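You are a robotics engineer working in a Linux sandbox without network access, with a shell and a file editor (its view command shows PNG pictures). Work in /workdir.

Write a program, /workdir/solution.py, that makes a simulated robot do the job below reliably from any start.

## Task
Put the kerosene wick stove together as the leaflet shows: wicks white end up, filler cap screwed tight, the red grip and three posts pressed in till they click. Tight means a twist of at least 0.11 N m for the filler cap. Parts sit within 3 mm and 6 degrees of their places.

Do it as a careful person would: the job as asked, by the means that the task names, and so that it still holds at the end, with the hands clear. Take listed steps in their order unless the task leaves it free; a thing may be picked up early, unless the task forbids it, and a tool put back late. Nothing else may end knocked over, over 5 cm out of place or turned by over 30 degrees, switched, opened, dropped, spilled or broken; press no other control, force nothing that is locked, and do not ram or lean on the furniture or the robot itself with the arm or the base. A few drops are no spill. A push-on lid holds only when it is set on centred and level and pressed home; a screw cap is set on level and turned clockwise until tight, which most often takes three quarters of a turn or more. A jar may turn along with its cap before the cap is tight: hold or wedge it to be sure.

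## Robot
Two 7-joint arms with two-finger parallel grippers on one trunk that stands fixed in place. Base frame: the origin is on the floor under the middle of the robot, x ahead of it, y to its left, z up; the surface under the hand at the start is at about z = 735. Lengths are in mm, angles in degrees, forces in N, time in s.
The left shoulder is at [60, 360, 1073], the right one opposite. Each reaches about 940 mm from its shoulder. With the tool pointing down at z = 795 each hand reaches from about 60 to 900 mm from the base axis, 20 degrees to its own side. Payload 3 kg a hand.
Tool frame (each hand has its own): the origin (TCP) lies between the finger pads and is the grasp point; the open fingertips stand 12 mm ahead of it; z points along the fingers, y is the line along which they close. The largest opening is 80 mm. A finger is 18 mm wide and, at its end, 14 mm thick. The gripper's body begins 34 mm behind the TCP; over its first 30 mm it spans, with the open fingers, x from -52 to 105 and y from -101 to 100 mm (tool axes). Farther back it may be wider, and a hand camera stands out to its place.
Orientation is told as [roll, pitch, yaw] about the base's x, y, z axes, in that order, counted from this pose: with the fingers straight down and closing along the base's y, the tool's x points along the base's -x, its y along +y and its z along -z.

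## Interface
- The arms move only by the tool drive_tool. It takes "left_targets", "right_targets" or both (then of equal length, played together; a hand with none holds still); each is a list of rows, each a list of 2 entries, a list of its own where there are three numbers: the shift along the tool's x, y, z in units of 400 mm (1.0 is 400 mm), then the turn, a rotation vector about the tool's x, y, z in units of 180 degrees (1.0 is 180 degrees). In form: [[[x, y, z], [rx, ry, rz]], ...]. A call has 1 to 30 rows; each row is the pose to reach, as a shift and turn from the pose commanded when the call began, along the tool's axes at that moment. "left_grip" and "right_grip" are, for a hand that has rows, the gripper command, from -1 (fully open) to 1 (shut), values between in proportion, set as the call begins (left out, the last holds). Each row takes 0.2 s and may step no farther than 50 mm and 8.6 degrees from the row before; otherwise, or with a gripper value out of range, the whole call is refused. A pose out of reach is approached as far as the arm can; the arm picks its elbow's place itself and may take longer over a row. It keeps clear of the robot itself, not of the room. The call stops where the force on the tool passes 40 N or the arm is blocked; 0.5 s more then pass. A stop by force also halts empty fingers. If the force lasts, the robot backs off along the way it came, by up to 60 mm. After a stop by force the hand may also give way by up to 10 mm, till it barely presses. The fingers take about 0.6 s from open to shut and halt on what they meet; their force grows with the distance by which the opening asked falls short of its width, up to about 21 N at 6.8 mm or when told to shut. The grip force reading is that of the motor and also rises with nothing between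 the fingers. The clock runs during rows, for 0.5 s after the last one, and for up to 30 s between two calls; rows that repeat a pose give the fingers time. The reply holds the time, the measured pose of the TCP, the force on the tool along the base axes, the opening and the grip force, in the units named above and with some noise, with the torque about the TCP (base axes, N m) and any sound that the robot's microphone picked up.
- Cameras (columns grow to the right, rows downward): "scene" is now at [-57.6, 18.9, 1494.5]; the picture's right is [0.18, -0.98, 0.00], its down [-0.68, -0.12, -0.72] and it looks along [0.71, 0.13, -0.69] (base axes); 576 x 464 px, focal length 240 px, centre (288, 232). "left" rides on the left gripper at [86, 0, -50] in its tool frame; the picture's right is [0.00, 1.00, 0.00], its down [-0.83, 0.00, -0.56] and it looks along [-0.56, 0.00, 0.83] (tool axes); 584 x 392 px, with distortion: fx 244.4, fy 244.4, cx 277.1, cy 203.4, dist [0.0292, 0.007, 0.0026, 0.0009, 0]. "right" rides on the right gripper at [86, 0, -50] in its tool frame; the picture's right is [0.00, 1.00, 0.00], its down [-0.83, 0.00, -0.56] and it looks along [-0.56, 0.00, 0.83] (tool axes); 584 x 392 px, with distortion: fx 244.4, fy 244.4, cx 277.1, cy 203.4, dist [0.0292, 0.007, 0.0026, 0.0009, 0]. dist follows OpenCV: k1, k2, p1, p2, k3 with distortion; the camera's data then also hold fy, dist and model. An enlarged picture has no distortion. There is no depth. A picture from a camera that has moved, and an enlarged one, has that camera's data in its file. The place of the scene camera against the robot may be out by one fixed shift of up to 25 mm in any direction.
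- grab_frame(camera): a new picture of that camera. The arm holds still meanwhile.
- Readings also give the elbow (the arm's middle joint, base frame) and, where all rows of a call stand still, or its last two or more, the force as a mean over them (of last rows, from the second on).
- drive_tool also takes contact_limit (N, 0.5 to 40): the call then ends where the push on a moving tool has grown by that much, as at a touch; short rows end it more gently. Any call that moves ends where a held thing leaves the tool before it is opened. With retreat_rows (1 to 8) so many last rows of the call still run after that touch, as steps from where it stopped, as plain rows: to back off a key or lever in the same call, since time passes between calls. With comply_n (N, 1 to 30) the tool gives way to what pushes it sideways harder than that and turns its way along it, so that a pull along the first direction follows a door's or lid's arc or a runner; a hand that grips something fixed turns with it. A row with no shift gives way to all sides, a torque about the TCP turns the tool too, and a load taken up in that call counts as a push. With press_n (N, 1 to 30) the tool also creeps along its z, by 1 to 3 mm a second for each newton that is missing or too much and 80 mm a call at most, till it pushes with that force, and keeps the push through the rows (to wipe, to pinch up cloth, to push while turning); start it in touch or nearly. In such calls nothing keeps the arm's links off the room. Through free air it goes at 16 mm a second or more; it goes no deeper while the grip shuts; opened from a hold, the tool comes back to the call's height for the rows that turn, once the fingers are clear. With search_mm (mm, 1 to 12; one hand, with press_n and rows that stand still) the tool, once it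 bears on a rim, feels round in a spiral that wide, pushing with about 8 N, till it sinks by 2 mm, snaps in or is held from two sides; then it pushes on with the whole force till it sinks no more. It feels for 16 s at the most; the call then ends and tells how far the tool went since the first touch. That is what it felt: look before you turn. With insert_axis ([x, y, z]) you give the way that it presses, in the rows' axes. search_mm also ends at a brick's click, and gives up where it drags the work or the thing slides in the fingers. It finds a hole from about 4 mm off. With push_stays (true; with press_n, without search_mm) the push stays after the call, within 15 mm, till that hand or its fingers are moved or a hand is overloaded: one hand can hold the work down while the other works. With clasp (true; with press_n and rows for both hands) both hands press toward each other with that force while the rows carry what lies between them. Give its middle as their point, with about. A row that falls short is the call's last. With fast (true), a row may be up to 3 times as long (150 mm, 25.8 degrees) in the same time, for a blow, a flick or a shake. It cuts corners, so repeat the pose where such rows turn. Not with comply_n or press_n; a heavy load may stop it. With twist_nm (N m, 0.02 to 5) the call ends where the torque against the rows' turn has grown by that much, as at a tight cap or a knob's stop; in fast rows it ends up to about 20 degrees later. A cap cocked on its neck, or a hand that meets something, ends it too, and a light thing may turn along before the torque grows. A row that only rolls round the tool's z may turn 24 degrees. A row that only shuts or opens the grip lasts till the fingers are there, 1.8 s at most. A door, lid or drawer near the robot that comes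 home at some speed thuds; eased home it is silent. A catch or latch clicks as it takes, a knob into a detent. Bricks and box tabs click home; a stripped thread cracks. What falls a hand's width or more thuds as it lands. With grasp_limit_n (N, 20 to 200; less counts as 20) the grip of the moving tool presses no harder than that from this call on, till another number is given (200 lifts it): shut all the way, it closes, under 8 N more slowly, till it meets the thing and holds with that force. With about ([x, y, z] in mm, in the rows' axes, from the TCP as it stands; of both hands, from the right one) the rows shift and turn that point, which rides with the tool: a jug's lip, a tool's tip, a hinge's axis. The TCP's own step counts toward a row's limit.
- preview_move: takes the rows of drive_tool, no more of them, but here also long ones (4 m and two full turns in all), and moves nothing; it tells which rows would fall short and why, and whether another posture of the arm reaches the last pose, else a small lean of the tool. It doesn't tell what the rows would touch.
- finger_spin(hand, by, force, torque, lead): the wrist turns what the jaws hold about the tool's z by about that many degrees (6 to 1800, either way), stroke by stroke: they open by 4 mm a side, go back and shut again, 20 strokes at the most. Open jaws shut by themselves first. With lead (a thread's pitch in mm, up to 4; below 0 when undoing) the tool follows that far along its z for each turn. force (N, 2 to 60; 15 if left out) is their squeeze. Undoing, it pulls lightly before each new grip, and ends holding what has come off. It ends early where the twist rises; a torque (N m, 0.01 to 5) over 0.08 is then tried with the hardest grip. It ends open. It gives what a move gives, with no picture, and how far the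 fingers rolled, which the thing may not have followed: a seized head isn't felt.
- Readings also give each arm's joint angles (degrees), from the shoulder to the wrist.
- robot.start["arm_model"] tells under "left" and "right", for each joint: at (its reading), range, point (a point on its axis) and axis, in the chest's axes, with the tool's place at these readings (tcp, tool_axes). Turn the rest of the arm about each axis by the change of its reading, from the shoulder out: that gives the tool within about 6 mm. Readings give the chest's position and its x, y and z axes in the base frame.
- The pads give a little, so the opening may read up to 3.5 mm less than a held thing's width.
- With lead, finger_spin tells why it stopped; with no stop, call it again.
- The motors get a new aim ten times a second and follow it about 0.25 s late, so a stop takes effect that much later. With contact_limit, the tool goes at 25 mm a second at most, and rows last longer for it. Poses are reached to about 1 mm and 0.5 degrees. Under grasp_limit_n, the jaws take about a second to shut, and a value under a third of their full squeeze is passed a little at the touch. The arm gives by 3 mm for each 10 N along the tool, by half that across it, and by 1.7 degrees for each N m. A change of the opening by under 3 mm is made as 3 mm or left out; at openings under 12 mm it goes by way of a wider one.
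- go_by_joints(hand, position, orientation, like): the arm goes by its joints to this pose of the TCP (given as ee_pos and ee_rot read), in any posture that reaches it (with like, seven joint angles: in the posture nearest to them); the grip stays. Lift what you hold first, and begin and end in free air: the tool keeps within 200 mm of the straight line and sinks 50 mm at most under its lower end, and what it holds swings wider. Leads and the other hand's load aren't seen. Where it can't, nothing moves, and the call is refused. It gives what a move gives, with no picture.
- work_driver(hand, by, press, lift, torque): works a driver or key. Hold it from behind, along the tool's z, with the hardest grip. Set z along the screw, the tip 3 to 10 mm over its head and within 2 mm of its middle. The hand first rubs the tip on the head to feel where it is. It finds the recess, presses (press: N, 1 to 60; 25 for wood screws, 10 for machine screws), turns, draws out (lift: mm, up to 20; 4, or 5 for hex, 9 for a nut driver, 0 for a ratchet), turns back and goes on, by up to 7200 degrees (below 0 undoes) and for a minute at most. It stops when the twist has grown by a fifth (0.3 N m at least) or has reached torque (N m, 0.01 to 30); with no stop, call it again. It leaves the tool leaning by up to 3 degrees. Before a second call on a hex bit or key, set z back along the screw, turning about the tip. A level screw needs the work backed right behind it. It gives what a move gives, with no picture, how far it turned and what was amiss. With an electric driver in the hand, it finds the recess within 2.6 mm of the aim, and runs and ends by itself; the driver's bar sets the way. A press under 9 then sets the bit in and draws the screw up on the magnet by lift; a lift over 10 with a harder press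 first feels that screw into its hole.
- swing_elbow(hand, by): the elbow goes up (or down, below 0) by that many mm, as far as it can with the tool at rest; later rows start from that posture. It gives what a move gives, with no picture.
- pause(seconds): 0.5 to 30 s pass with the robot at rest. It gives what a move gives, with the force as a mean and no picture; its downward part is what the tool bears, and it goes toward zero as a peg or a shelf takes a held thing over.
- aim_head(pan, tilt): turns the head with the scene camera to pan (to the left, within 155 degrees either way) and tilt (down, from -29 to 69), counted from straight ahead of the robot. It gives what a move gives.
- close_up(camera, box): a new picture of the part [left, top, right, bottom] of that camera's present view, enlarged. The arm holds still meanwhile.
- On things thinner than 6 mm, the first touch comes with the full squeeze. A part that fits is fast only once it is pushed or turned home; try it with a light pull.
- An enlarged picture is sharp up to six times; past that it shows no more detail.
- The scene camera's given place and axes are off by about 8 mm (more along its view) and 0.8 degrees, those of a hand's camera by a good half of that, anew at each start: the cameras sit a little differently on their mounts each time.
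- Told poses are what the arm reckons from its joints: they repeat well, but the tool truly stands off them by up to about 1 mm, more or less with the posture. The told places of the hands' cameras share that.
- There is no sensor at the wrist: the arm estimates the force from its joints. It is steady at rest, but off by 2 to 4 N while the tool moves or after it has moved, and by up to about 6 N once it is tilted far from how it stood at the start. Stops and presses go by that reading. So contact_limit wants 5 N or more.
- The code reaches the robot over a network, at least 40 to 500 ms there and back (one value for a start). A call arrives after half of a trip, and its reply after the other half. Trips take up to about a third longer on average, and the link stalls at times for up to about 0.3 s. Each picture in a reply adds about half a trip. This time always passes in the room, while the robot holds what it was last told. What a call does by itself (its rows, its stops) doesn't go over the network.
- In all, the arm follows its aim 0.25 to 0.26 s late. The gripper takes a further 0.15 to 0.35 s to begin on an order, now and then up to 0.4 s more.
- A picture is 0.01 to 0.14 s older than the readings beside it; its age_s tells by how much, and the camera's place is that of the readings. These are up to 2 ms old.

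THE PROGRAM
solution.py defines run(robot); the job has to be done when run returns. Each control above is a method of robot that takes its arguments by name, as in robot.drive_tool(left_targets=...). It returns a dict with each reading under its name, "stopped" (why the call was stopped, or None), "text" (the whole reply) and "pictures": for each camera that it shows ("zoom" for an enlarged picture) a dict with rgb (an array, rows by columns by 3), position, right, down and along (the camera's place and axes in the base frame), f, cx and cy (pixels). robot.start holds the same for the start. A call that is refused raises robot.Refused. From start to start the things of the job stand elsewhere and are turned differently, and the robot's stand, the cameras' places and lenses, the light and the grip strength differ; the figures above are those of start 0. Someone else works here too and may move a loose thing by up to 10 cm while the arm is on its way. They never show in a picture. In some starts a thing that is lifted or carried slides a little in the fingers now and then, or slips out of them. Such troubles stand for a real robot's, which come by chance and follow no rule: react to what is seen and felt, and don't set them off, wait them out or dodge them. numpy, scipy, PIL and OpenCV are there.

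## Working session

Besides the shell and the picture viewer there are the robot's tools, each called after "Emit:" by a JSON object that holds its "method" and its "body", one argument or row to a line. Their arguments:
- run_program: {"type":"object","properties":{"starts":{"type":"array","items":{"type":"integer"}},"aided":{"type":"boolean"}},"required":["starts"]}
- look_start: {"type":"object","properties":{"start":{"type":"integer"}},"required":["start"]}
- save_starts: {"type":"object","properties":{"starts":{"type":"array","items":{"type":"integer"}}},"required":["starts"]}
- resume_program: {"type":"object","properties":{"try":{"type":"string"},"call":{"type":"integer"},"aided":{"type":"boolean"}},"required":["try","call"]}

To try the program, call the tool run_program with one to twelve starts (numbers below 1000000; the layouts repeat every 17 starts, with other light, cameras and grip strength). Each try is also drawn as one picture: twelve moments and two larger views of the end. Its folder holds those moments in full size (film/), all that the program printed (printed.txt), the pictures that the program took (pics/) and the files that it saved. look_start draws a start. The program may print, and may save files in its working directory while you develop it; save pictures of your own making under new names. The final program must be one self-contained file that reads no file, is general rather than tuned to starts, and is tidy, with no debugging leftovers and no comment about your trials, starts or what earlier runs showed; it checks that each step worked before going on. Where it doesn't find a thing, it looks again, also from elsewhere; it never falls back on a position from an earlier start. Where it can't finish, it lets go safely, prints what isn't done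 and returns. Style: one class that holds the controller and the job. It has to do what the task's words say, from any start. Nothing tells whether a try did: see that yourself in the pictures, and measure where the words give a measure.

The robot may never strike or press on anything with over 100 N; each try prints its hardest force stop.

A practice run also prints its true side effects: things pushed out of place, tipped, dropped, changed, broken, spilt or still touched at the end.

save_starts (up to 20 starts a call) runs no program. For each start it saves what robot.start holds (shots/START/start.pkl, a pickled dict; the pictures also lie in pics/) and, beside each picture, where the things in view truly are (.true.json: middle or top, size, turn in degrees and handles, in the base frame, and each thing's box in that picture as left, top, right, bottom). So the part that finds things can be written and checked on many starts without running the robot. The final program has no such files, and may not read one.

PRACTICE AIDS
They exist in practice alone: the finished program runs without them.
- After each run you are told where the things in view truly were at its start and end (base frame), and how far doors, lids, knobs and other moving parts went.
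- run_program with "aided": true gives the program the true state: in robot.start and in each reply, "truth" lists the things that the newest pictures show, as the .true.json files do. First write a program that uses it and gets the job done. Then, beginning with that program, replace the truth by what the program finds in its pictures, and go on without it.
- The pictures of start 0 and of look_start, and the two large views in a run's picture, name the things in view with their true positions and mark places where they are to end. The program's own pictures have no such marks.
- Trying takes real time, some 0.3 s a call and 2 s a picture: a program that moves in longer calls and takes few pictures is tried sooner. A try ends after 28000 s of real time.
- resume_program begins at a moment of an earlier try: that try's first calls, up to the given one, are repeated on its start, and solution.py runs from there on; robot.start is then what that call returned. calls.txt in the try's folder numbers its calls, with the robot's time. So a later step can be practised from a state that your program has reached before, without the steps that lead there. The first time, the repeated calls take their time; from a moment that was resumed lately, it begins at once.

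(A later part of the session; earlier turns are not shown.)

```bash
cd /workdir; sed -n 431,900p src/e_robot.py; cat dev/wrap.py
```

```text
        """Asks the planner till the robot agrees that the arm can follow the move."""
        for _ in range(25):
            move = planner()
            if not move:
                break
            self.use(move.hand)
            ends = [pose for pose in (move.pick, move.put) if pose is not None]
            stops = [stop for pose in ends for stop in (rise(60) @ pose, pose, rise(60) @ pose)]
            if self.in_reach(stops[:-1]):
                return move
            failed = ends[-1] if self.in_reach(stops[:2]) else ends[0]
            self.shunned.append((move.hand, failed, 15))
        raise RuntimeError("no move is within reach")

    # ---- working

    def approach(self, thing, pose, opening, room=None):
        """Looks at a thing from over a pose of the tool, corrects that pose, and goes down to it."""
        room = room or self.room()
        self.glide(room, self.above(room, pose, opening, 45), opening)
        view = self.picture()
        correction = self.refit(thing, view)
        self.check_loose([view])
        if self.lost:
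            raise RuntimeError(f"the {self.lost[0].kind} has moved")
        pose = correction @ pose
        if not np.isfinite(tool_costs(self.room(), self.hand, pose[None], opening, slack=True)[0]):
            raise RuntimeError(f"there is no room for the hand at the {thing.kind}")
        if self.lower(pose) > 2.5:
            self.shunned.append((self.hand, pose, 5))
            raise RuntimeError(f"the hand met something at the {thing.kind}")
        return pose

    def leave(self, opening):
        """Lets go, rises and looks back."""
        self.held = None
        self.set_fingers(opening)
        clear = self.above(self.room(), self.tool(), opening, 45)
        self.travel(paced(partial(line, self.tool(), clear), 20))
        return self.picture()

    def pick(self, move):
        part, opening = move.part, move.grasp.opening
        pose = self.approach(part, move.pick, opening)
        miss = spot(inverse(self.tool()) @ pose) * (1, 0, 1)
        self.set_fingers(0)
        if not self.holds(part.kind):
            self.set_fingers(opening)
            self.shunned.append((self.hand, pose, 5))
            self.lose(part)
            raise RuntimeError(f"the fingers missed the {part.kind}")
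        part.in_hand = motion(miss) @ inverse(move.grasp.pose)
        self.held, self.loose = part, [other for other in self.loose if other is not part]

    def put(self, move):
        part, opening, room, target = self.held, move.grasp.opening, self.room(), move.target
        self.glide(room, self.above(room, target @ inverse(part.in_hand), opening))
        view = self.picture()
        self.refit_held(view)
        if move.to_seat:
            target = self.refit(self.stove, view) @ target
        self.check_loose([view])
        if self.lost:
            raise RuntimeError(f"the {self.lost[0].kind} has moved")
        pose = target @ inverse(part.in_hand)
        if not np.isfinite(tool_costs(self.room(), self.hand, pose[None], opening, slack=True)[0]):
            raise RuntimeError(f"there is no room to set the {part.kind} down")
        self.heard = ""
        gap = self.lower(rise(-1.5) @ pose) - 1.5
        if gap > 4.5 and move.to_seat:
            self.press(8, search_mm=4)
            gap = spot(self.tool())[2] - spot(pose)[2]
        if gap > 4.5:
            self.shunned.append((self.hand, pose, 4))
            raise RuntimeError(f"the {part.kind} doesn't go down")
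        part.pose, part.fast = target, "snap" in self.heard
        self.loose.append(part)
        self.refit(part, self.leave(opening))

    def seat_under(self, part):
        """The open seat that a part sits in, if any."""
        local = inverse(self.stove.pose) @ part.pose
        for seat in self.seats[part.kind]:
            miss = spot(local @ rise(part.form.height / 3)) - part.form.height / 3 * Z - seat
            turned = abs(wrap(3 * bearing(local[:, 0]))) / 3 if part.form.period else 0
            if length(miss[:2]) < 2.8 and abs(miss[2]) < 4.8 and angle(axis_of(local), Z) + turned < 6:
                return seat
        return None

    def accept(self, part, seat):
        """From now on the part counts as a piece of the stove."""
        self.seats[part.kind] = [other for other in self.seats[part.kind] if other is not seat]
        self.loose = [other for other in self.loose if other is not part]
        if part.kind == "filler cap":
            seat = seat - 4.5 * Z
        self.fitted.append((part.kind, seat))
        self.stove.form = shape([self.stove.form, shifted(part.form, seat)], period=360)

    def fasten(self, part, seat):
        """Screws the cap tight, or presses the grip or a post in till it clicks."""
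        room, poses = self.room(), spun(part.form, self.stove.pose @ motion(seat))
        move = self.checked(lambda: cheapest(room, SHOULDERS, fastening_grasps(part.kind), None,
                                             poses, self.shunned))
        pose = self.approach(self.stove, move.put, move.grasp.opening)
        self.heard = ""
        if part.kind == "filler cap":
            for by in (720, 360, 360, 360, 360):
                self.call("finger_spin", hand=self.hand, by=by, force=20, torque=0.18, lead=1.5)
                part.fast = "rose to the torque" in self.heard
                if part.fast:
                    break
                sunk = spot(pose)[2] - spot(self.tool())[2]
                self.drive(rise([max(sunk - 3.2, 0)]) @ self.tool())
        else:
            self.set_fingers(0)
            for force in (24, 30):
                if "snap" not in self.heard:
                    self.press(force)
            part.fast = "snap" in self.heard
        if part.kind == "red grip":
            self.drive(rise([6]) @ self.tool())
        view = self.leave(max(move.grasp.opening, int(self.reading("opening"))))
        if not part.fast:
            raise RuntimeError(f"the {part.kind} isn't fast")
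        self.accept(part, seat)
        self.refit(self.stove, view)

    def choose_goal(self):
        """A place on the board for the stove that both arms reach, with little in the way."""
        racks, bench = self.fixtures
        places = carry(bench.pose, grid(range(-58, 63, 6), range(-48, 49, 8), [0]))
        far = {hand: length((places - shoulder)[:, :2]) for hand, shoulder in SHOULDERS.items()}
        costs = (0.4 * np.maximum(far["left"] - 690, 0) + 0.25 * np.maximum(far["right"] - 750, 0)
                 + 0.03 * length(places - spot(self.stove.pose)))
        for k, place in enumerate(places):
            costs[k] += 1000 * (self.gap_to_track(racks, place) < 6)
            for part in self.loose:
                gap = self.gap_to_track(part, place)
                costs[k] += (4 + part.form.radius / 4) * (gap < 10) + 2 * ramp(gap, 30, 10)
        return places[np.argmin(costs)]

    def gap_to_track(self, thing, goal):
        """How near the stove comes to a thing when it slides to the goal."""
        track = np.linspace(spot(self.stove.pose), goal, 12)[2:, None, :2]
        return length(carry(thing.pose, thing.form.hull)[:, :2] - track).min() - 106

    def bring_stove_near(self):
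        """Moves one thing out of the stove's way or, if there is none, slides it to its goal."""
        shift = self.goal - spot(self.stove.pose)
        in_way = [part for part in self.loose if self.gap_to_track(part, self.goal) < 10]
        if in_way or self.held:
            ghosts = [make("tank", motion(share * shift) @ self.stove.pose) for share in (0.5, 1)]
            parts = [self.held] if self.held else in_way
            self.carry_out(self.checked(lambda: next(filter(None, (
                self.plan_aside([part], ghosts[-1].pose, ghosts) for part in parts)), None)))
            return
        kind, offset = next((fit for fit in self.fitted if fit[0] == "filler cap"),
                            ("neck", NECK + 49 * Z))
        passing = [make(part.kind, motion(-share * shift) @ part.pose)
                   for part in self.loose for share in np.arange(1, 7) / 6 if part.form.height > 60]
        room, poses = self.room(plus=passing), spun(SHAPES[kind], self.stove.pose @ motion(offset))
        move = self.checked(lambda: cheapest(room, SHOULDERS, grasps_for(kind), None, poses,
                                             self.shunned))
        self.approach(self.stove, move.put, move.grasp.opening)
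        self.set_fingers(0)
        start = self.tool()
        if self.holds(kind):
            self.drive(paced(partial(line, start, motion(shift) @ start), 12), contact_limit=20)
            self.stove.pose = motion((spot(self.tool()) - spot(start)) * (1, 1, 0)) @ self.stove.pose
        self.refit(self.stove, self.leave(move.grasp.opening))
        if length(self.goal - spot(self.stove.pose)) > 30:
            raise RuntimeError("the stove doesn't slide")

    def carry_out(self, move):
        if not self.held:
            self.pick(move)
        self.put(move)

    def step(self, kind):
        """Does the next thing that is needed to fit the parts of a kind."""
        if self.lost:
            self.find_lost()
            return
        for part in [part for part in self.loose if part.kind == kind]:
            seat = self.seat_under(part)
            if seat is not None:
                if kind in FASTENED and not part.fast:
                    self.fasten(part, seat)
                else:
                    self.accept(part, seat)
                self.shunned = []
                return
        if length(self.goal - spot(self.stove.pose)) > 30:
            self.bring_stove_near()
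        else:
            self.carry_out(self.checked(lambda: self.plan_next(kind)))

    def assemble(self):
        self.survey()
        self.goal = self.choose_goal()
        for kind, seats in SEATS.items():
            trouble = None
            for _ in range(14 + 6 * len(seats)):
                if self.seats[kind]:
                    try:
                        self.step(kind)
                    except (RuntimeError, self.robot.Refused) as setback:
                        trouble = setback
            if self.seats[kind]:
                raise RuntimeError(trouble or f"the {kind} doesn't get to its place")

    def let_go(self):
        """Sets down whatever is still in the hand, and takes both hands away."""
        if self.held:
            with suppress(RuntimeError, self.robot.Refused):
                self.put(self.checked(lambda: self.plan_aside([self.held], self.stove.pose)))
        if self.held:
            with suppress(RuntimeError, self.robot.Refused):
                self.lower(rise(TABLE - spot(self.tool())[2]) @ self.tool())
                self.leave(HOLDS[self.held.kind][0] + 12)
        for self.hand in sorted(SHOULDERS, key=lambda hand: hand != self.hand):
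            with suppress(RuntimeError, self.robot.Refused):
                self.park()

    def run(self):
        try:
            self.assemble()
            print("The stove is put together.")
        except (RuntimeError, LookupError, self.robot.Refused) as trouble:
            print(f"Stopped: {trouble}. Not fitted:",
                  ", ".join(f"{len(seats)} x {kind}" for kind, seats in self.seats.items() if seats))
        self.let_go()


def run(robot):
    StoveBuilder(robot).run()


# ---- dev wrapper
import sys as _sys, time as _time, pickle as _pickle, traceback as _tb, os as _os, resource as _res
_sys.path.insert(0,'/workdir/dev')
cv2.setNumThreads(1)
np.set_printoptions(precision=1,suppress=True,linewidth=200)
_log=None; _B=None; _depth=[0]
def _p(*a):
    print('%5.0f %4.0f'%(_B.reply.get('time_s',0) if _B else 0,_time.process_time()),' '*_depth[0],*a,file=_log,flush=True)
def _ps(p):
    if p is None: return '-'
    return '[%.1f %.1f %.1f|t%.0f@%.0f]'%(*spot(p),angle(axis_of(p),Z),bearing(axis_of(p)))
def _ts(p,h):
    if p is None: return '-'
    return '[%.0f %.0f %.0f|t%.0f@%.0f r%.0f s%.0f]'%(*spot(p),angle(axis_of(p),-Z),bearing(axis_of(p)),roll(h,p),length(wrist(h,p)))
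def _snap(b):
    f=lambda t:(t.kind,None if t.pose is None else t.pose.copy(),getattr(t,'in_hand',None))
    return dict(hand=b.hand,stove=b.stove and f(b.stove),fixtures=[f(t) for t in b.fixtures],loose=[f(t) for t in b.loose],lost=[f(t) for t in b.lost],held=b.held and f(b.held),fitted=list(b.fitted),mounts=dict(b.mounts),goal=b.goal)
def _trace(name,before=None,after=None):
    f=getattr(StoveBuilder,name)
    def g(self,*a,**k):
        c=before and before(self,*a,**k)
        if isinstance(c,str): _p(name,c)
        _depth[0]+=1
        try: r=f(self,*a,**k)
        except Exception as e:
            if not hasattr(e,'_s'): e._s=1; _p('!!',name,repr(e))
            raise
        finally: _depth[0]-=1
        if after:
            m=after(self,r,c,*a,**k)
            if m: _p(name,m)
        return r
    setattr(StoveBuilder,name,g)
_n=[0]; _st=[]
def _call_after(s,r,c,control,**k):
    _n[0]+=1; t=s.reply['text']; known=('time_s','left_','right_','chest','head pan','left joints','right joints')
    if control=='close_up':
        _pickle.dump(dict(n=_n[0],pic=s.reply['pictures']['zoom'],reply={k:v for k,v in s.reply.items() if k not in('pictures','text')},snap=_snap(s),where=[f.name for f in _tb.extract_stack() if f.name not in('g','run','call','picture')][-4:]),_pics); _pics.flush(); return
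    x=' | '.join(l for l in t.split('\n') if not l.startswith(known) and l.strip() and not l.startswith('stopped: no'))
    x=x.replace("the force on the tool changed by as much as was asked; the commanded pose now lies on the row's line, as far along as the tool got","touch")
    if x or control!='drive_tool' or 'press_n' in k: return '#%d %s %s %s F%s op%.1f %s'%(_n[0],control,{a:b for a,b in k.items() if a in('press_n','search_mm','by')} or '',s.reading('ee_pos'),s.reading('ft_force'),s.reading('opening'),x[:330])
_trace('call',None,_call_after)
def _delta(a,b,h=0):
    d=spot(b@rise(h))-spot(a@rise(h)); return 'd%s a%.1f'%(d,length(rotation_of(inverse(a)@b)))
_trace('refit',lambda s,t,v:(t.pose,),lambda s,r,c,t,v:'#%d %s %s %s ev%.2f/%.2f'%(_n[0],t.kind,_ps(t.pose),_delta(c[0],t.pose,t.form.height/2),*evidence(t,[v],s.things()+[s.held]*bool(s.held))))
_trace('refit_held',lambda s,v:(s.held.in_hand,),lambda s,r,c,v:'#%d %s %s rot%s ev%.2f/%.2f op%.1f'%(_n[0],s.held.kind,_delta(c[0],s.held.in_hand),rotation_of(s.held.in_hand@inverse(c[0])),*evidence(s.held,[v]),s.reading('opening')))
_trace('lose',lambda s,t:'%s %s'%(t.kind,_ps(t.pose)))
_trace('restore',None,lambda s,r,c,t,f,cl:'%s %s mid%s b%.2f %s'%(t.kind,_ps(f.pose),middle(f),f.belief,'HINT' if among(t,s.lost) else ''))
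_trace('accept',lambda s,t,seat:'%s %s off%s'%(t.kind,seat,spot(inverse(s.stove.pose)@t.pose)-seat))
_trace('lower',None,lambda s,r,c,g:'gap %.1f err%s F%s'%(r,(spot(s.tool())-spot(g))[:2],s.reading('ft_force')))
_trace('checked',None,lambda s,m,c,p:'#%d %s %s cost%.1f grasp%s t%.0f pick%s put%s %s'%(_n[0],m.hand,m.part.kind if hasattr(m,'part') else '',m.cost,spot(m.grasp.pose),angle(axis_of(m.grasp.pose),-Z),_ts(m.pick,m.hand),_ts(m.put,m.hand),'ASIDE' if not getattr(m,'to_seat',1) else ''))
_trace('calibrate',None,lambda s,r,c,t,*a:'%s views%d %s %s'%(t.kind,len(r),_ps(t.pose),np.r_[spot(s.mounts[s.hand]),10*rotation_of(s.mounts[s.hand])]))
_trace('find_landmark',None,lambda s,r,c,*a:'%s yaw%.1f'%(_ps(r.pose),bearing(r.pose[:,0])))
_trace('survey',None,lambda s,r,c:'%s'%[np.r_[spot(m),10*rotation_of(m)] for m in s.mounts.values()])
_trace('choose_goal',None,lambda s,r,c:'%s rel%s'%(r,r-spot(s.fixtures[-1].pose)))
_trace('recognise',lambda s,v,near=None,span=None:'#%d views%d near%s lost%s'%(_n[0],len(v),near,[t.kind for t in s.lost][:4]))
for _m in ('step','pick','put','fasten','travel','approach','bring_stove_near'): _trace(_m)
class _Proxy:
    def __init__(s,r): s.r=r
    def __getattr__(s,n): return getattr(s.r,n)
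    def preview_move(s,**k):
        _n[0]+=1
        try: a=s.r.preview_move(**k)
        except Exception as e: _p('preview refused',e); raise
        if 'every row is in reach' not in a['text']: _p('preview',len(list(k.values())[0]),a['text'][:260].replace('\n',' | '))
        return a
def _collect():
    from lay import lay
    k=int(_os.getcwd().split('start')[-1])%17
    _B.recognise=lambda *a:None; _B.find_lost=lambda *a:None
    _B.survey()
    for t in sorted(lay(k),key=lambda t:t['centre'][1]):
        if (t['tilt']>3 and 'stove body' not in t['name'] and any(w in t['name'] for w in('wick t','grip','sleeve'))):
            place=np.array([*t['centre'][:2],BOARD+10.])
            _B.use(min(SHOULDERS,key=lambda h:length(place-SHOULDERS[h])-120*(h==_B.hand)))
            _p('study',t['name'],t['centre'],t['tilt'])
            for heading,slant in [(-90,28),(0,28),(90,28)]: _B.look(place,heading,slant,280,130)
def run(robot):
    global _log,_B,_pics
    _log=open('log.txt','w'); _pics=open('views.pkl','wb'); t0=_time.time()
    _B=StoveBuilder(_Proxy(robot))
    if DEV_STOP:
        try: eval(DEV_STOP)
        except Exception: _p(_tb.format_exc())
    else:
        try: _B.run()
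        except Exception: _p(_tb.format_exc()); print(_tb.format_exc()[-600:])
    _pickle.dump(dict(n=-1,snap=_snap(_B)),_pics); _pics.close()
    _p('END',[(k,len(v)) for k,v in _B.seats.items() if v],'real %.0f mem %d'%(_time.time()-t0,_res.getrusage(0).ru_maxrss/1024))
```

```bash
cd /workdir; cut -c1-190 runs/019_start0/log.txt | sed -n '1,222p' | grep -v 'restore' | head -200
```

```text
    6    3   find_landmark [858.4 86.9 747.0|t0@0] yaw0.0
   26    6   calibrate tank views5 [859.0 88.9 747.0|t0@26] [ 0.6 -0.1 -1.8 -1.   2.9 -0.9]
   50    7   find_landmark [674.1 -159.1 747.0|t0@0] yaw0.5
   75    9   calibrate racks views5 [676.9 -159.4 747.0|t0@18] [-0.5 -2.7  2.5 -7.1 -0.5  5.2]
   94   10   recognise #64 views18 nearNone lost['red grip', 'filler cap', 'wick', 'wick']
   94   52   recognise #64 views18 nearNone lost[]
   94   53  survey [array([-0.3, -2.5,  2.5, -6.7, -1.2,  5.4]), array([ 0.4, -0.2, -1.6, -1.2,  3.2,  0.4])]
   94   54  choose_goal [739.5  58.5 747. ] rel[-58.1 -31.9   0. ]
  128   66    checked #66 left wick cost1.0 grasp[ 0.  0. 32.] t5 pick[691 -16 779|t5@-61 r14 s639] put[665 310 779|t5@-30 r19 s512] ASIDE
  134   67      refit #68 wick [691.2 -18.8 747.0|t0@31] d[-0.1 -2.4  0. ] a0.4 ev0.66/0.76
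  139   67      lower gap 0.4 err[ 0.1 -0.3] F[ 0.3 -0.1  1.8]
  145   67     refit_held #74 wick d[-0.9  0.  -0.6] a0.8 rot[-0.  -0.8 -0. ] ev0.53/0.47 op11.2
  147   67     lower gap 1.6 err[0.6 0.2] F[-0.4 -0.5  3.2]
  151   67     refit #78 wick [665.4 310.5 747.0|t0@-107] d[ 0.4  0.3 -0. ] a0.4 ev0.63/0.79
  151   80    checked #79 left red grip cost5.8 grasp[ 0.   0.  17.6] t0 pick[662 28 765|t0@75 r39 s608] put[720 305 765|t0@-10 r40 s583] ASIDE
  167   80      refit #81 red grip [661.9 26.8 746.9|t0@-160] d[-0.5 -1.2 -0.1] a0.3 ev0.62/0.76
  171   80      lower gap -0.4 err[-0.3  0.3] F[-0.9 -0.9  0.3]
  177   81     refit_held #86 red grip d[-0.3 -0.3 -0.1] a0.5 rot[ 0.1 -0.5 -0. ] ev0.61/0.40 op23.0
  179   81     lower gap 1.5 err[0.  0.2] F[-0.2  1.6  1.1]
  182   81     refit #90 red grip [719.8 305.0 746.9|t0@-163] d[-0.3 -0.  -0.1] a0.3 ev0.60/0.78
  182   81    checked #91 left  cost2.8 grasp[ 0.   0.  15.2] t5 pick- put[772 89 811|t5@-24 r42 s659] 
  187   82     refit #94 tank [859.0 88.8 747.0|t0@13] d[-0.  -0.2 -0. ] a0.0 ev0.62/0.58
  190   82     lower gap -0.1 err[-0.3  0.5] F[ 1.8  0.6 -0.6]
  201   82    refit #100 tank [741.7 60.1 747.0|t0@10] d[0.4 1.3 0. ] a0.7 ev0.63/0.59
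  201   83   checked #101 left red grip cost3.4 grasp[ 0.   0.  17.6] t20 pick[720 305 765|t20@7 r58 s529] put[786 -15 819|t20@-20 r53 s670] 
  206   83     refit #103 red grip [719.7 305.0 746.8|t1@176] d[-0.1  0.1 -0.1] a0.3 ev0.65/0.78
  209   83     lower gap 0.6 err[-0.1 -0. ] F[2.1 0.1 0.3]
  216   83    refit_held #108 red grip d[-0.2 -0.3 -0.4] a0.2 rot[ 0.1 -0.2 -0. ] ev0.65/0.44 op23.2
  216   83    refit #108 tank [741.3 60.2 747.0|t0@11] d[-0.4  0.1  0. ] a0.1 ev0.66/0.46
  219   83     call #109 drive_tool  [786.1 -14.2 828.2] F[-0.1  0.8  0.6] op23.2 stopped in row 5 (left hand): touch
  220   83    lower gap 3.4 err[ 0.4 -0.2] F[-0.4  3.   6.3]
  225   84     call #113 pause  [786.3 -14.7 861.9] F[ 0.4 -1.7  0.6] op36.2 
  226   84    refit #115 red grip [786.8 -15.1 801.0|t0@93] d[ 1.  -0.5  0. ] a0.1 ev0.67/0.78
  234   84      call #117 pause  [ 430.3  498.4 1054.9] F[ 1.9 -1.4  0.7] op36.2 
  234   84    checked #119 right  cost1.4 grasp[-3.2  0.  34.9] t15 pick- put[783 -16 836|t15@21 r-50 s665] 
  241   84     refit #121 tank [741.2 61.3 747.0|t0@15] d[-0.1  1.1 -0. ] a0.1 ev0.60/0.74
  244   84     lower gap 0.0 err[-0.1 -0. ] F[0.2 1.6 1. ]
  248   84    call #124 drive_tool {'press_n': 24} [782.4 -14.4 834.8] F[-9.1 -2.9 23.9] op0.0 heard: snap
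  254   84     call #128 pause  [782.7 -14.7 870.9] F[0.6 1.9 0.2] op36.0 
  255   85    accept red grip [ 43.5 -75.3  54. ] off[ 1.2 -1.5  0. ]
  255   85    refit #130 tank [741.1 61.5 747.0|t0@16] d[-0.1  0.2 -0. ] a0.0 ev0.60/0.74
  262   86   checked #132 left filler cap cost3.6 grasp[ 0.   0.  18.8] t25 pick[668 174 766|t25@-39 r20 s498] put[654 61 822|t25@-34 r36 s509] 
  267   86     refit #134 filler cap [666.9 173.6 746.9|t1@133] d[-0.7 -0.8 -0.1] a0.8 ev0.55/0.77
  271   86     lower gap 0.1 err[0.2 0.5] F[1.5 2.6 3.3]
  276   86    refit_held #140 filler cap d[ 0.9  0.1 -0.5] a3.1 rot[-0.   3.1  0. ] ev0.46/0.41 op28.2
  276   86    refit #140 tank [741.5 60.3 747.0|t0@12] d[ 0.4 -1.2 -0. ] a0.3 ev0.53/0.48
  280   86     call #142 drive_tool  [653.9  59.2 821.3] F[1.9 0.3 2. ] op28.2 stopped in row 7 (left hand): touch
  280   86    lower gap 1.0 err[-0.5  0.2] F[1.9 0.3 2. ]
  283   87    refit #145 filler cap [654.3 58.6 803.0|t1@-20] d[-0.1 -0.4 -0. ] a1.1 ev0.52/0.77
  283   87    checked #146 left  cost0.0 grasp[-0.  0. 22.] t0 pick- put[655 59 825|t0@-168 r-86 s580] 
  290   87     refit #148 tank [741.5 60.3 747.0|t0@13] d[-0. -0.  0.] a0.0 ev0.68/0.54
  294   87     lower gap 0.4 err[0.4 0.3] F[ 0.5  0.4 -0.9]
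  342   87    call #150 finger_spin {'by': 720} [653.5  58.6 823.6] F[-0.4 -1.3  0.1] op42.7 fingers rolled: 720.0 | strokes: 5
  372   87    call #152 finger_spin {'by': 360} [652.7  58.4 822.2] F[ 0.7  0.8 -0.9] op43.4 fingers rolled: 360.0 | strokes: 4
  384   87    call #154 finger_spin {'by': 360} [653.   58.6 822.1] F[-1.8  0.4  1.6] op43.0 fingers rolled: 2.0 | strokes: 2 | stopped: the twist at the wrist rose to the torque asked for
  387   87    accept filler cap [-87.   0.  56.] off[-0.3 -0.3 -0. ]
  387   88    refit #157 tank [740.7 60.1 747.0|t0@14] d[-0.8 -0.2  0. ] a0.1 ev0.65/0.50
  387   89   checked #158 left wick cost0.6 grasp[ 0.  0. 35.] t0 pick[616 -66 770|t0@-87 r85 s620] put[705 59 832|t0@-166 r84 s624] 
  398   89     refit #161 wick [616.5 -67.6 735.0|t0@-146] d[ 0.6 -1.6  0. ] a0.2 ev0.59/0.78
  402   89     lower gap 0.1 err[-1.   0.3] F[ 1.3  0.9 -0.4]
  408   89    refit_held #167 wick d[-0.7 -0.7 -0.1] a1.0 rot[ 0.4 -0.9  0. ] ev0.52/0.41 op10.9
  408   89    refit #167 tank [741.0 59.8 747.0|t0@9] d[ 0.2 -0.3 -0. ] a0.0 ev0.64/0.59
  412   90    lower gap 1.4 err[0.7 0.2] F[ 1.1 -1.4  1. ]
  414   90    refit #172 wick [705.1 59.3 797.0|t1@-43] d[ 0.3 -0.1 -0. ] a0.8 ev0.42/0.59
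  414   90   accept wick [-36.   0.  50.] off[ 0.1  0.1 -0. ]
  414   91   checked #173 left wick cost0.6 grasp[ 0.  0. 35.] t0 pick[665 310 782|t0@73 r-87 s526] put[722 91 832|t0@-171 r-84 s628] 
  424   91     refit #176 wick [663.6 310.5 747.0|t0@128] d[-1.8  0.2  0. ] a0.5 ev0.68/0.76
  429   91     lower gap -0.2 err[-0.3  0.3] F[ 0.5 -1.4  0.6]
  434   91    refit_held #182 wick d[ 0.1  0.  -0.1] a0.4 rot[-0.   0.4 -0. ] ev0.54/0.38 op11.0
  434   91    refit #182 tank [740.4 59.9 747.0|t0@14] d[-0.5  0.2  0. ] a0.1 ev0.62/0.68
  438   92     call #183 drive_tool  [721.3  91.5 832. ] F[-0.1  0.4  0.2] op11.0 stopped in row 8 (left hand): touch
  438   92    lower gap 1.8 err[-0.6  0.7] F[-0.1  0.4  0.2]
  441   92    refit #186 wick [721.9 91.2 797.0|t0@-106] d[-0.   0.4 -0. ] a0.1 ev0.56/0.59
  441   92   accept wick [-18.   31.2  50. ] off[-0.   0.4 -0. ]
  450   93   checked #189 right wick cost2.4 grasp[ 0.  0. 38.] t15 pick[667 -326 785|t15@48 r3 s495] put[723 28 835|t15@74 r1 s646] 
  454   93     refit #191 wick [666.9 -325.0 747.0|t1@-123] d[ 0.2  0.4 -0. ] a1.0 ev0.62/0.79
  459   94     lower gap 0.5 err[ 0.2 -0. ] F[1.1 1.9 0.8]
  466   94    refit_held #197 wick d[ 0.8  0.3 -0.1] a1.1 rot[-0.2  1.1  0.1] ev0.00/0.45 op10.9
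  466   94    refit #197 tank [740.2 60.7 747.0|t0@13] d[-0.3  0.8 -0. ] a0.1 ev0.53/0.68
  470   94    lower gap 1.2 err[ 0.3 -0.2] F[-0.4  1.6  3.5]
  473   94    refit #202 wick [723.1 28.8 797.0|t0@100] d[ 0.3 -0.3 -0. ] a0.5 ev0.38/0.59
  473   94   accept wick [-18.  -31.2  50. ] off[ 0.3 -0.5 -0. ]
  473   96   checked #203 right wick cost5.2 grasp[ 0.  0. 41.] t20 pick[718 -133 788|t20@-24 r-92 s571] put[759 30 838|t20@23 r-52 s651] 
  482   96     refit #206 wick [718.6 -132.3 747.0|t0@152] d[ 0.3  0.3 -0. ] a0.3 ev0.67/0.76
  487   96     lower gap -0.4 err[-0.5 -0.4] F[2.3 0.2 1.4]
  494   97    refit_held #211 wick d[-0.2  0.5  0.7] a0.8 rot[-0.3 -0.7  0.1] ev0.49/0.45 op10.9
  494   97    refit #211 tank [740.1 61.3 747.0|t0@16] d[-0.1  0.5 -0. ] a0.3 ev0.56/0.61
  498   97    lower gap 1.1 err[ 0.1 -0.3] F[2.2 1.1 3. ]
  501   97    refit #216 wick [757.5 30.0 796.9|t0@35] d[-1.1 -0.4 -0.1] a0.4 ev0.47/0.59
  501   97   accept wick [ 18.  -31.2  50. ] off[-1.2 -0.4 -0.1]
  509   99   checked #218 left wick cost7.2 grasp[ 0.  0. 38.] t15 pick[726 -89 785|t15@-24 r56 s675] put[757 93 835|t15@-14 r53 s612] 
  516   99     refit #220 wick [726.7 -91.4 747.0|t0@172] d[ 0.3 -1.9 -0. ] a0.2 ev0.68/0.76
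  519   99     lower gap -1.0 err[-0.4 -0.6] F[-0.6  0.2  0.7]
  525   99    refit_held #225 wick d[ 0.8 -0.7 -0.2] a1.2 rot[ 0.4  1.1 -0.1] ev0.46/0.43 op10.7
  525   99    refit #225 tank [740.8 59.4 747.0|t0@17] d[ 0.7 -1.9  0. ] a0.3 ev0.58/0.59
  529  100    lower gap 1.3 err[ 0.3 -0.4] F[ 0.6 -0.3  5.3]
  532  100    refit #230 wick [758.7 90.6 797.0|t1@-15] d[ 0.8 -0.4 -0. ] a1.1 ev0.42/0.59
  532  100   accept wick [18.  31.2 50. ] off[ 0.4 -0.3 -0. ]
  549  111   checked #232 right post cost0.0 grasp[  0.    0.  116.8] t0 pick[727 -220 864|t0@118 r1 s593] put[715 -90 864|t0@70 r3 s620] ASIDE
  553  111     refit #234 post [727.8 -218.8 747.0|t1@-163] d[0.3 0.7 0. ] a0.6 ev0.44/0.79
  557  111     lower gap 0.1 err[ 0.5 -0.1] F[ 0.7 -0.6  1.7]
  564  111    refit_held #239 post d[ 0.3  1.  -0.1] a0.3 rot[-0.3  0.2 -0. ] ev0.47/0.53 op13.4
  566  112    lower gap 1.6 err[-0.3  0.2] F[0. 1. 4.]
  569  112    refit #243 post [713.8 -89.9 747.0|t0@-122] d[-1.4 -0.2 -0. ] a0.3 ev0.53/0.79
  569  123   checked #244 right post cost0.0 grasp[  0.    0.  116.8] t0 pick[727 -265 864|t0@66 r23 s585] put[740 -120 864|t0@90 r26 s633] ASIDE
  583  123     refit #246 post [726.5 -264.4 747.0|t0@6] d[ 0.   0.3 -0. ] a0.3 ev0.34/0.78
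  587  124     lower gap 0.6 err[0.1 0.5] F[0.1 1.3 1.7]
  594  124    refit_held #251 post d[-1.6  0.6 -0.3] a0.8 rot[-0.2 -0.7  0. ] ev0.37/0.53 op13.1
  596  124    lower gap 0.8 err[0.1 0.1] F[0.6 2.3 1.8]
  599  124    refit #255 post [741.3 -120.9 747.0|t0@-83] d[ 1.3 -1.2 -0. ] a0.3 ev0.52/0.79
  599  125   checked #256 right wick cost10.4 grasp[ 0.  0. 41.] t30 pick[754 -241 788|t30@55 r7 s567] put[777 60 838|t30@77 r8 s685] 
  604  125     refit #258 wick [753.8 -240.3 746.9|t0@-138] d[-0.1  0.4 -0.1] a0.1 ev0.49/0.76
  608  125     lower gap -0.3 err[0.4 0.4] F[2.3 1.8 1. ]
  615  126    refit_held #263 wick d[-0.6  0.1  1. ] a1.4 rot[-0.1 -1.4  0. ] ev0.00/0.36 op11.0
  615  126    refit #263 tank [740.2 60.9 747.0|t0@20] d[-0.5  1.5 -0. ] a0.5 ev0.49/0.54
  619  126    lower gap 0.9 err[ 0.2 -0.2] F[1.9 1.6 1.3]
  622  126    refit #268 wick [776.0 61.1 796.9|t1@83] d[-0.2  0.2 -0. ] a0.6 ev0.38/0.59
  622  126   accept wick [36.  0. 50.] off[-0.3 -0.  -0. ]
  630  126   checked #271 left narrow sleeve cost0.2 grasp[ 0.  0. 80.] t5 pick[807 279 827|t5@-3 r48 s647] put[740 61 877|t5@-20 r49 s638] 
  634  126     refit #273 narrow sleeve [807.4 278.8 747.1|t0@-142] d[ 0.1 -0.4  0.1] a0.1 ev0.65/0.85
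  638  126     lower gap -0.1 err[-0.2 -0.2] F[0.6 1.9 1.3]
  644  126    refit_held #278 narrow sleeve d[-0.3 -0.5 -0. ] a0.1 rot[ 0.1 -0.1 -0. ] ev0.55/0.67 op51.0
  644  126    refit #278 tank [740.8 59.8 747.0|t0@19] d[ 0.6 -1.1  0. ] a0.6 ev0.55/0.49
  648  126    lower gap 2.2 err[0.  0.2] F[2.  0.5 5.1]
  652  127    refit #282 narrow sleeve [741.4 60.8 797.1|t0@-179] d[0.3 1.  0.1] a0.4 ev0.62/0.75
  652  127   accept narrow sleeve [ 0.  0. 50.] off[0.6 1.  0.1]
  658  127   checked #284 right wide sleeve cost6.3 grasp[ 0.  50.3 86. ] t20 pick[864 -260 833|t20@42 r-7 s673] put[694 78 883|t20@69 r-8 s629] 
  663  127     refit #286 wide sleeve [898.8 -296.0 746.6|t0@-143] d[ 0.2  0.7 -0.4] a0.5 ev0.68/0.82
  666  127     lower gap 0.4 err[0.2 0.3] F[ 0.6  1.2 -1.3]
  675  128    refit_held #291 wide sleeve d[-0.3  1.5  0.3] a0.5 rot[-0.4  0.2  0.2] ev0.67/0.42 op3.2
  675  128    refit #291 tank [740.4 60.8 747.0|t0@18] d[-0.4  1.   0. ] a0.6 ev0.47/0.20
  679  128    lower gap 1.5 err[ 1.  -0.2] F[0.1 1.1 3. ]
  682  128    refit #295 wide sleeve [741.4 61.3 796.5|t0@-103] d[ 0.9  0.2 -0.5] a0.4 ev0.61/0.81
  682  128   accept wide sleeve [ 0.  0. 50.] off[ 1.   0.5 -0.5]
  682  128   checked #296 right drum cost1.2 grasp[  0.   63.7 107. ] t10 pick[806 -178 854|t10@-33 r86 s656] put[716 2 904|t10@-22 r82 s640] 
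  687  128     refit #298 drum [841.8 -124.7 746.6|t0@-64] d[ 0.3  0.  -0.4] a0.6 ev0.73/0.57
  691  129     lower gap -1.7 err[-0.3  0.9] F[0.4 1.1 0.9]
  698  129    refit_held #303 drum d[1.  0.4 0.7] a0.3 rot[-0.1  0.2 -0. ] ev0.56/0.21 op3.5
  698  129    refit #303 tank [741.4 60.9 747.0|t0@18] d[ 1.   0.1 -0. ] a0.2 ev0.55/0.22
  701  129    lower gap 1.2 err[ 0.3 -0.4] F[-0.2  1.9  1.2]
  703  129    refit #307 drum [741.2 60.5 796.6|t0@-25] d[ 0.1 -0.5 -0.3] a0.3 ev0.75/0.57
  703  129   accept drum [ 0.  0. 50.] off[-0.1 -0.3 -0.3]
  712  129   checked #310 left spreader cost0.4 grasp[ 0.  0. 26.] t5 pick[678 240 773|t5@-20 r36 s533] put[741 61 899|t5@-32 r36 s639] 
  716  129     refit #312 spreader [678.5 238.3 747.0|t1@9] d[ 1.2 -1.2  0. ] a0.6 ev0.71/1.00
  721  130     lower gap -0.1 err[ 0.2 -0.2] F[2.  0.3 1.4]
  728  130    refit_held #318 spreader d[ 0.1 -0.   0.3] a0.3 rot[ 0.  -0.3  0. ] ev0.14/0.51 op14.7
  728  130    refit #318 tank [741.5 59.6 747.0|t0@16] d[ 0.2 -1.3  0. ] a0.4 ev0.53/0.26
  730  130     call #319 drive_tool  [741.9  58.7 902.3] F[ 0.6 -0.5  0.5] op14.7 stopped in row 7 (left hand): touch
  732  130     call #320 drive_tool  [742.   58.9 902.3] F[1.3 0.7 2.2] op14.7 stopped in row 1 (left hand): touch
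  732  130    lower gap 4.6 err[ 0.  -0.4] F[1.3 0.7 2.2]
  735  130    refit #323 spreader [741.2 59.3 872.9|t0@-28] d[-0.3 -0.4 -0.1] a0.3 ev0.72/1.00
  735  130   accept spreader [  0.   0. 126.] off[-0.4 -0.3 -0.1]
  741  131   checked #325 right post cost0.0 grasp[  0.    0.  116.8] t0 pick[727 -175 864|t0@-123 r-13 s604] put[701 -14 914|t0@-164 r-18 s642] 
  745  131     refit #327 post [728.7 -174.9 747.0|t1@157] d[ 0.7  0.1 -0. ] a1.0 ev0.37/0.79
  750  131     lower gap 0.4 err[0.5 0.1] F[-0.3  1.9  2.1]
  756  131    refit_held #333 post d[ 0.3  1.1 -0.1] a0.4 rot[-0.4  0.1  0. ] ev0.58/0.53 op13.1
  756  131    refit #333 tank [741.1 60.5 747.0|t0@14] d[-0.4  0.9 -0. ] a0.0 ev0.52/0.14
  759  131    lower gap 2.5 err[0.1 0.1] F[-2.1  0.7  3.5]
  763  131    refit #337 post [699.9 -13.3 797.1|t1@74] d[-0.4  0.7  0. ] a0.8 ev0.56/0.60
  763  131    checked #338 right  cost0.0 grasp[  0.    0.  116.8] t0 pick- put[701 -13 914|t0@-166 r-29 s642] 
  765  132     refit #340 tank [741.1 61.0 747.0|t0@12] d[-0.   0.5 -0. ] a0.2 ev0.52/0.21
  768  132     lower gap -0.0 err[-0.   0.1] F[-0.1  1.7  0.2]
  772  132    call #343 drive_tool {'press_n': 24} [702.1 -11.2 908.6] F[-3.4 -0.3 20.5] op13.4 heard: snap
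  777  132     call #346 pause  [701.2 -12.3 941. ] F[-0.7  0.3 -0.3] op25.4 
  778  132    accept post [-42.  -72.7  50. ] off[-0.9 -0.6  0.1]
  778  132    refit #348 tank [741.6 61.7 747.0|t0@13] d[ 0.6  0.6 -0. ] a0.3 ev0.53/0.22
  784  133   checked #350 left post cost3.9 grasp[  0.    0.  116.8] t5 pick[714 -90 864|t5@-49 r27 s689] put[698 134 914|t5@-47 r17 s575] 
  791  133     refit #352 post [712.2 -90.4 747.0|t1@-47] d[-0.4 -1.3  0. ] a1.3 ev0.50/0.79
  795  134     lower gap -0.7 err[0.1 0.3] F[-0.3  0.8  0.9]
  803  134    refit_held #358 post d[ 0.5  0.  -0.4] a0.4 rot[-0.1  0.3  0. ] ev0.48/0.53 op13.3
  803  134    refit #358 tank [742.3 59.7 747.0|t0@13] d[ 0.6 -1.9  0. ] a0.3 ev0.53/0.13
  806  134     call #359 drive_tool  [699.3 132.6 931. ] F[0.1 1.8 1.1] op13.3 stopped in row 4 (left hand): touch
  808  134    lower gap 3.6 err[ 0.4 -0.4] F[0.2 2.2 4.8]
  812  134     call #363 pause  [699.2 132.3 956.4] F[ 0.6  0.3 -1.1] op26.2 
  813  134    refit #365 post [698.6 132.5 797.0|t1@-66] d[-0.1 -0.8 -0. ] a1.3 ev0.68/0.60
  813  134    checked #366 left  cost0.0 grasp[  0.    0.  116.8] t0 pick- put[699 132 914|t0@-167 r-13 s593] 
  816  135     refit #368 tank [742.4 60.0 747.0|t0@13] d[0.2 0.3 0. ] a0.1 ev0.56/0.19
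  820  135     lower gap -0.5 err[-0.1 -0.5] F[0.8 1.5 1.2]
  824  135    call #371 drive_tool {'press_n': 24} [700.  131.6 912.3] F[-6.9  3.9 24.4] op13.4 heard: snap
  829  135     call #374 pause  [699.1 131.8 943.4] F[ 1.6 -1.3 -3.1] op25.4 
  830  135    accept post [-42.   72.7  50. ] off[-0.8  0.4  0. ]
  830  135    refit #376 tank [742.4 60.4 747.0|t0@13] d[0.  0.4 0. ] a0.5 ev0.55/0.20
  830  136   checked #377 left post cost4.5 grasp[  0.    0.  119.8] t30 pick[741 -121 867|t30@-43 r36 s659] put[826 62 917|t30@-7 r61 s645] 
  835  137     refit #379 post [740.4 -122.5 747.1|t2@-46] d[ 0.5 -2.8  0.1] a1.6 ev0.55/0.79
  840  137     lower gap 0.1 err[-0.  -0.9] F[0.6 1.  2.8]
  847  137    refit_held #385 post d[ 1.9 -0.6 -1.5] a1.1 rot[ 0.1  1.1 -0. ] ev0.36/0.53 op13.3
  847  137     lose tank [742.4 60.4 747.0|t0@13]
  847  137     !! refit RuntimeError("the tank isn't where it was expected")
  847  137   recognise #385 views0 near[742.5  60.4 762. ] lost['tank']
  856  138   recognise #389 views1 near[742.5  60.4 762. ] lost['tank']
  894  165   recognise #399 views3 nearNone lost['tank']
  894  194   recognise #399 views0 near[742.5  60.4 762. ] lost['tank']
  925  194   recognise #402 views1 near[742.5  60.4 762. ] lost['tank']
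  962  218   recognise #412 views3 nearNone lost['tank']
  962  244   recognise #412 views0 near[742.5  60.4 762. ] lost['tank']
  996  245   recognise #415 views1 near[742.5  60.4 762. ] lost['tank']
 1042  271   recognise #426 views3 nearNone lost['tank']
 1042  297   recognise #426 views0 near[742.5  60.4 762. ] lost['tank']
 1081  297   recognise #430 views1 near[742.5  60.4 762. ] lost['tank']
 1123  327   recognise #440 views3 nearNone lost['tank']
```

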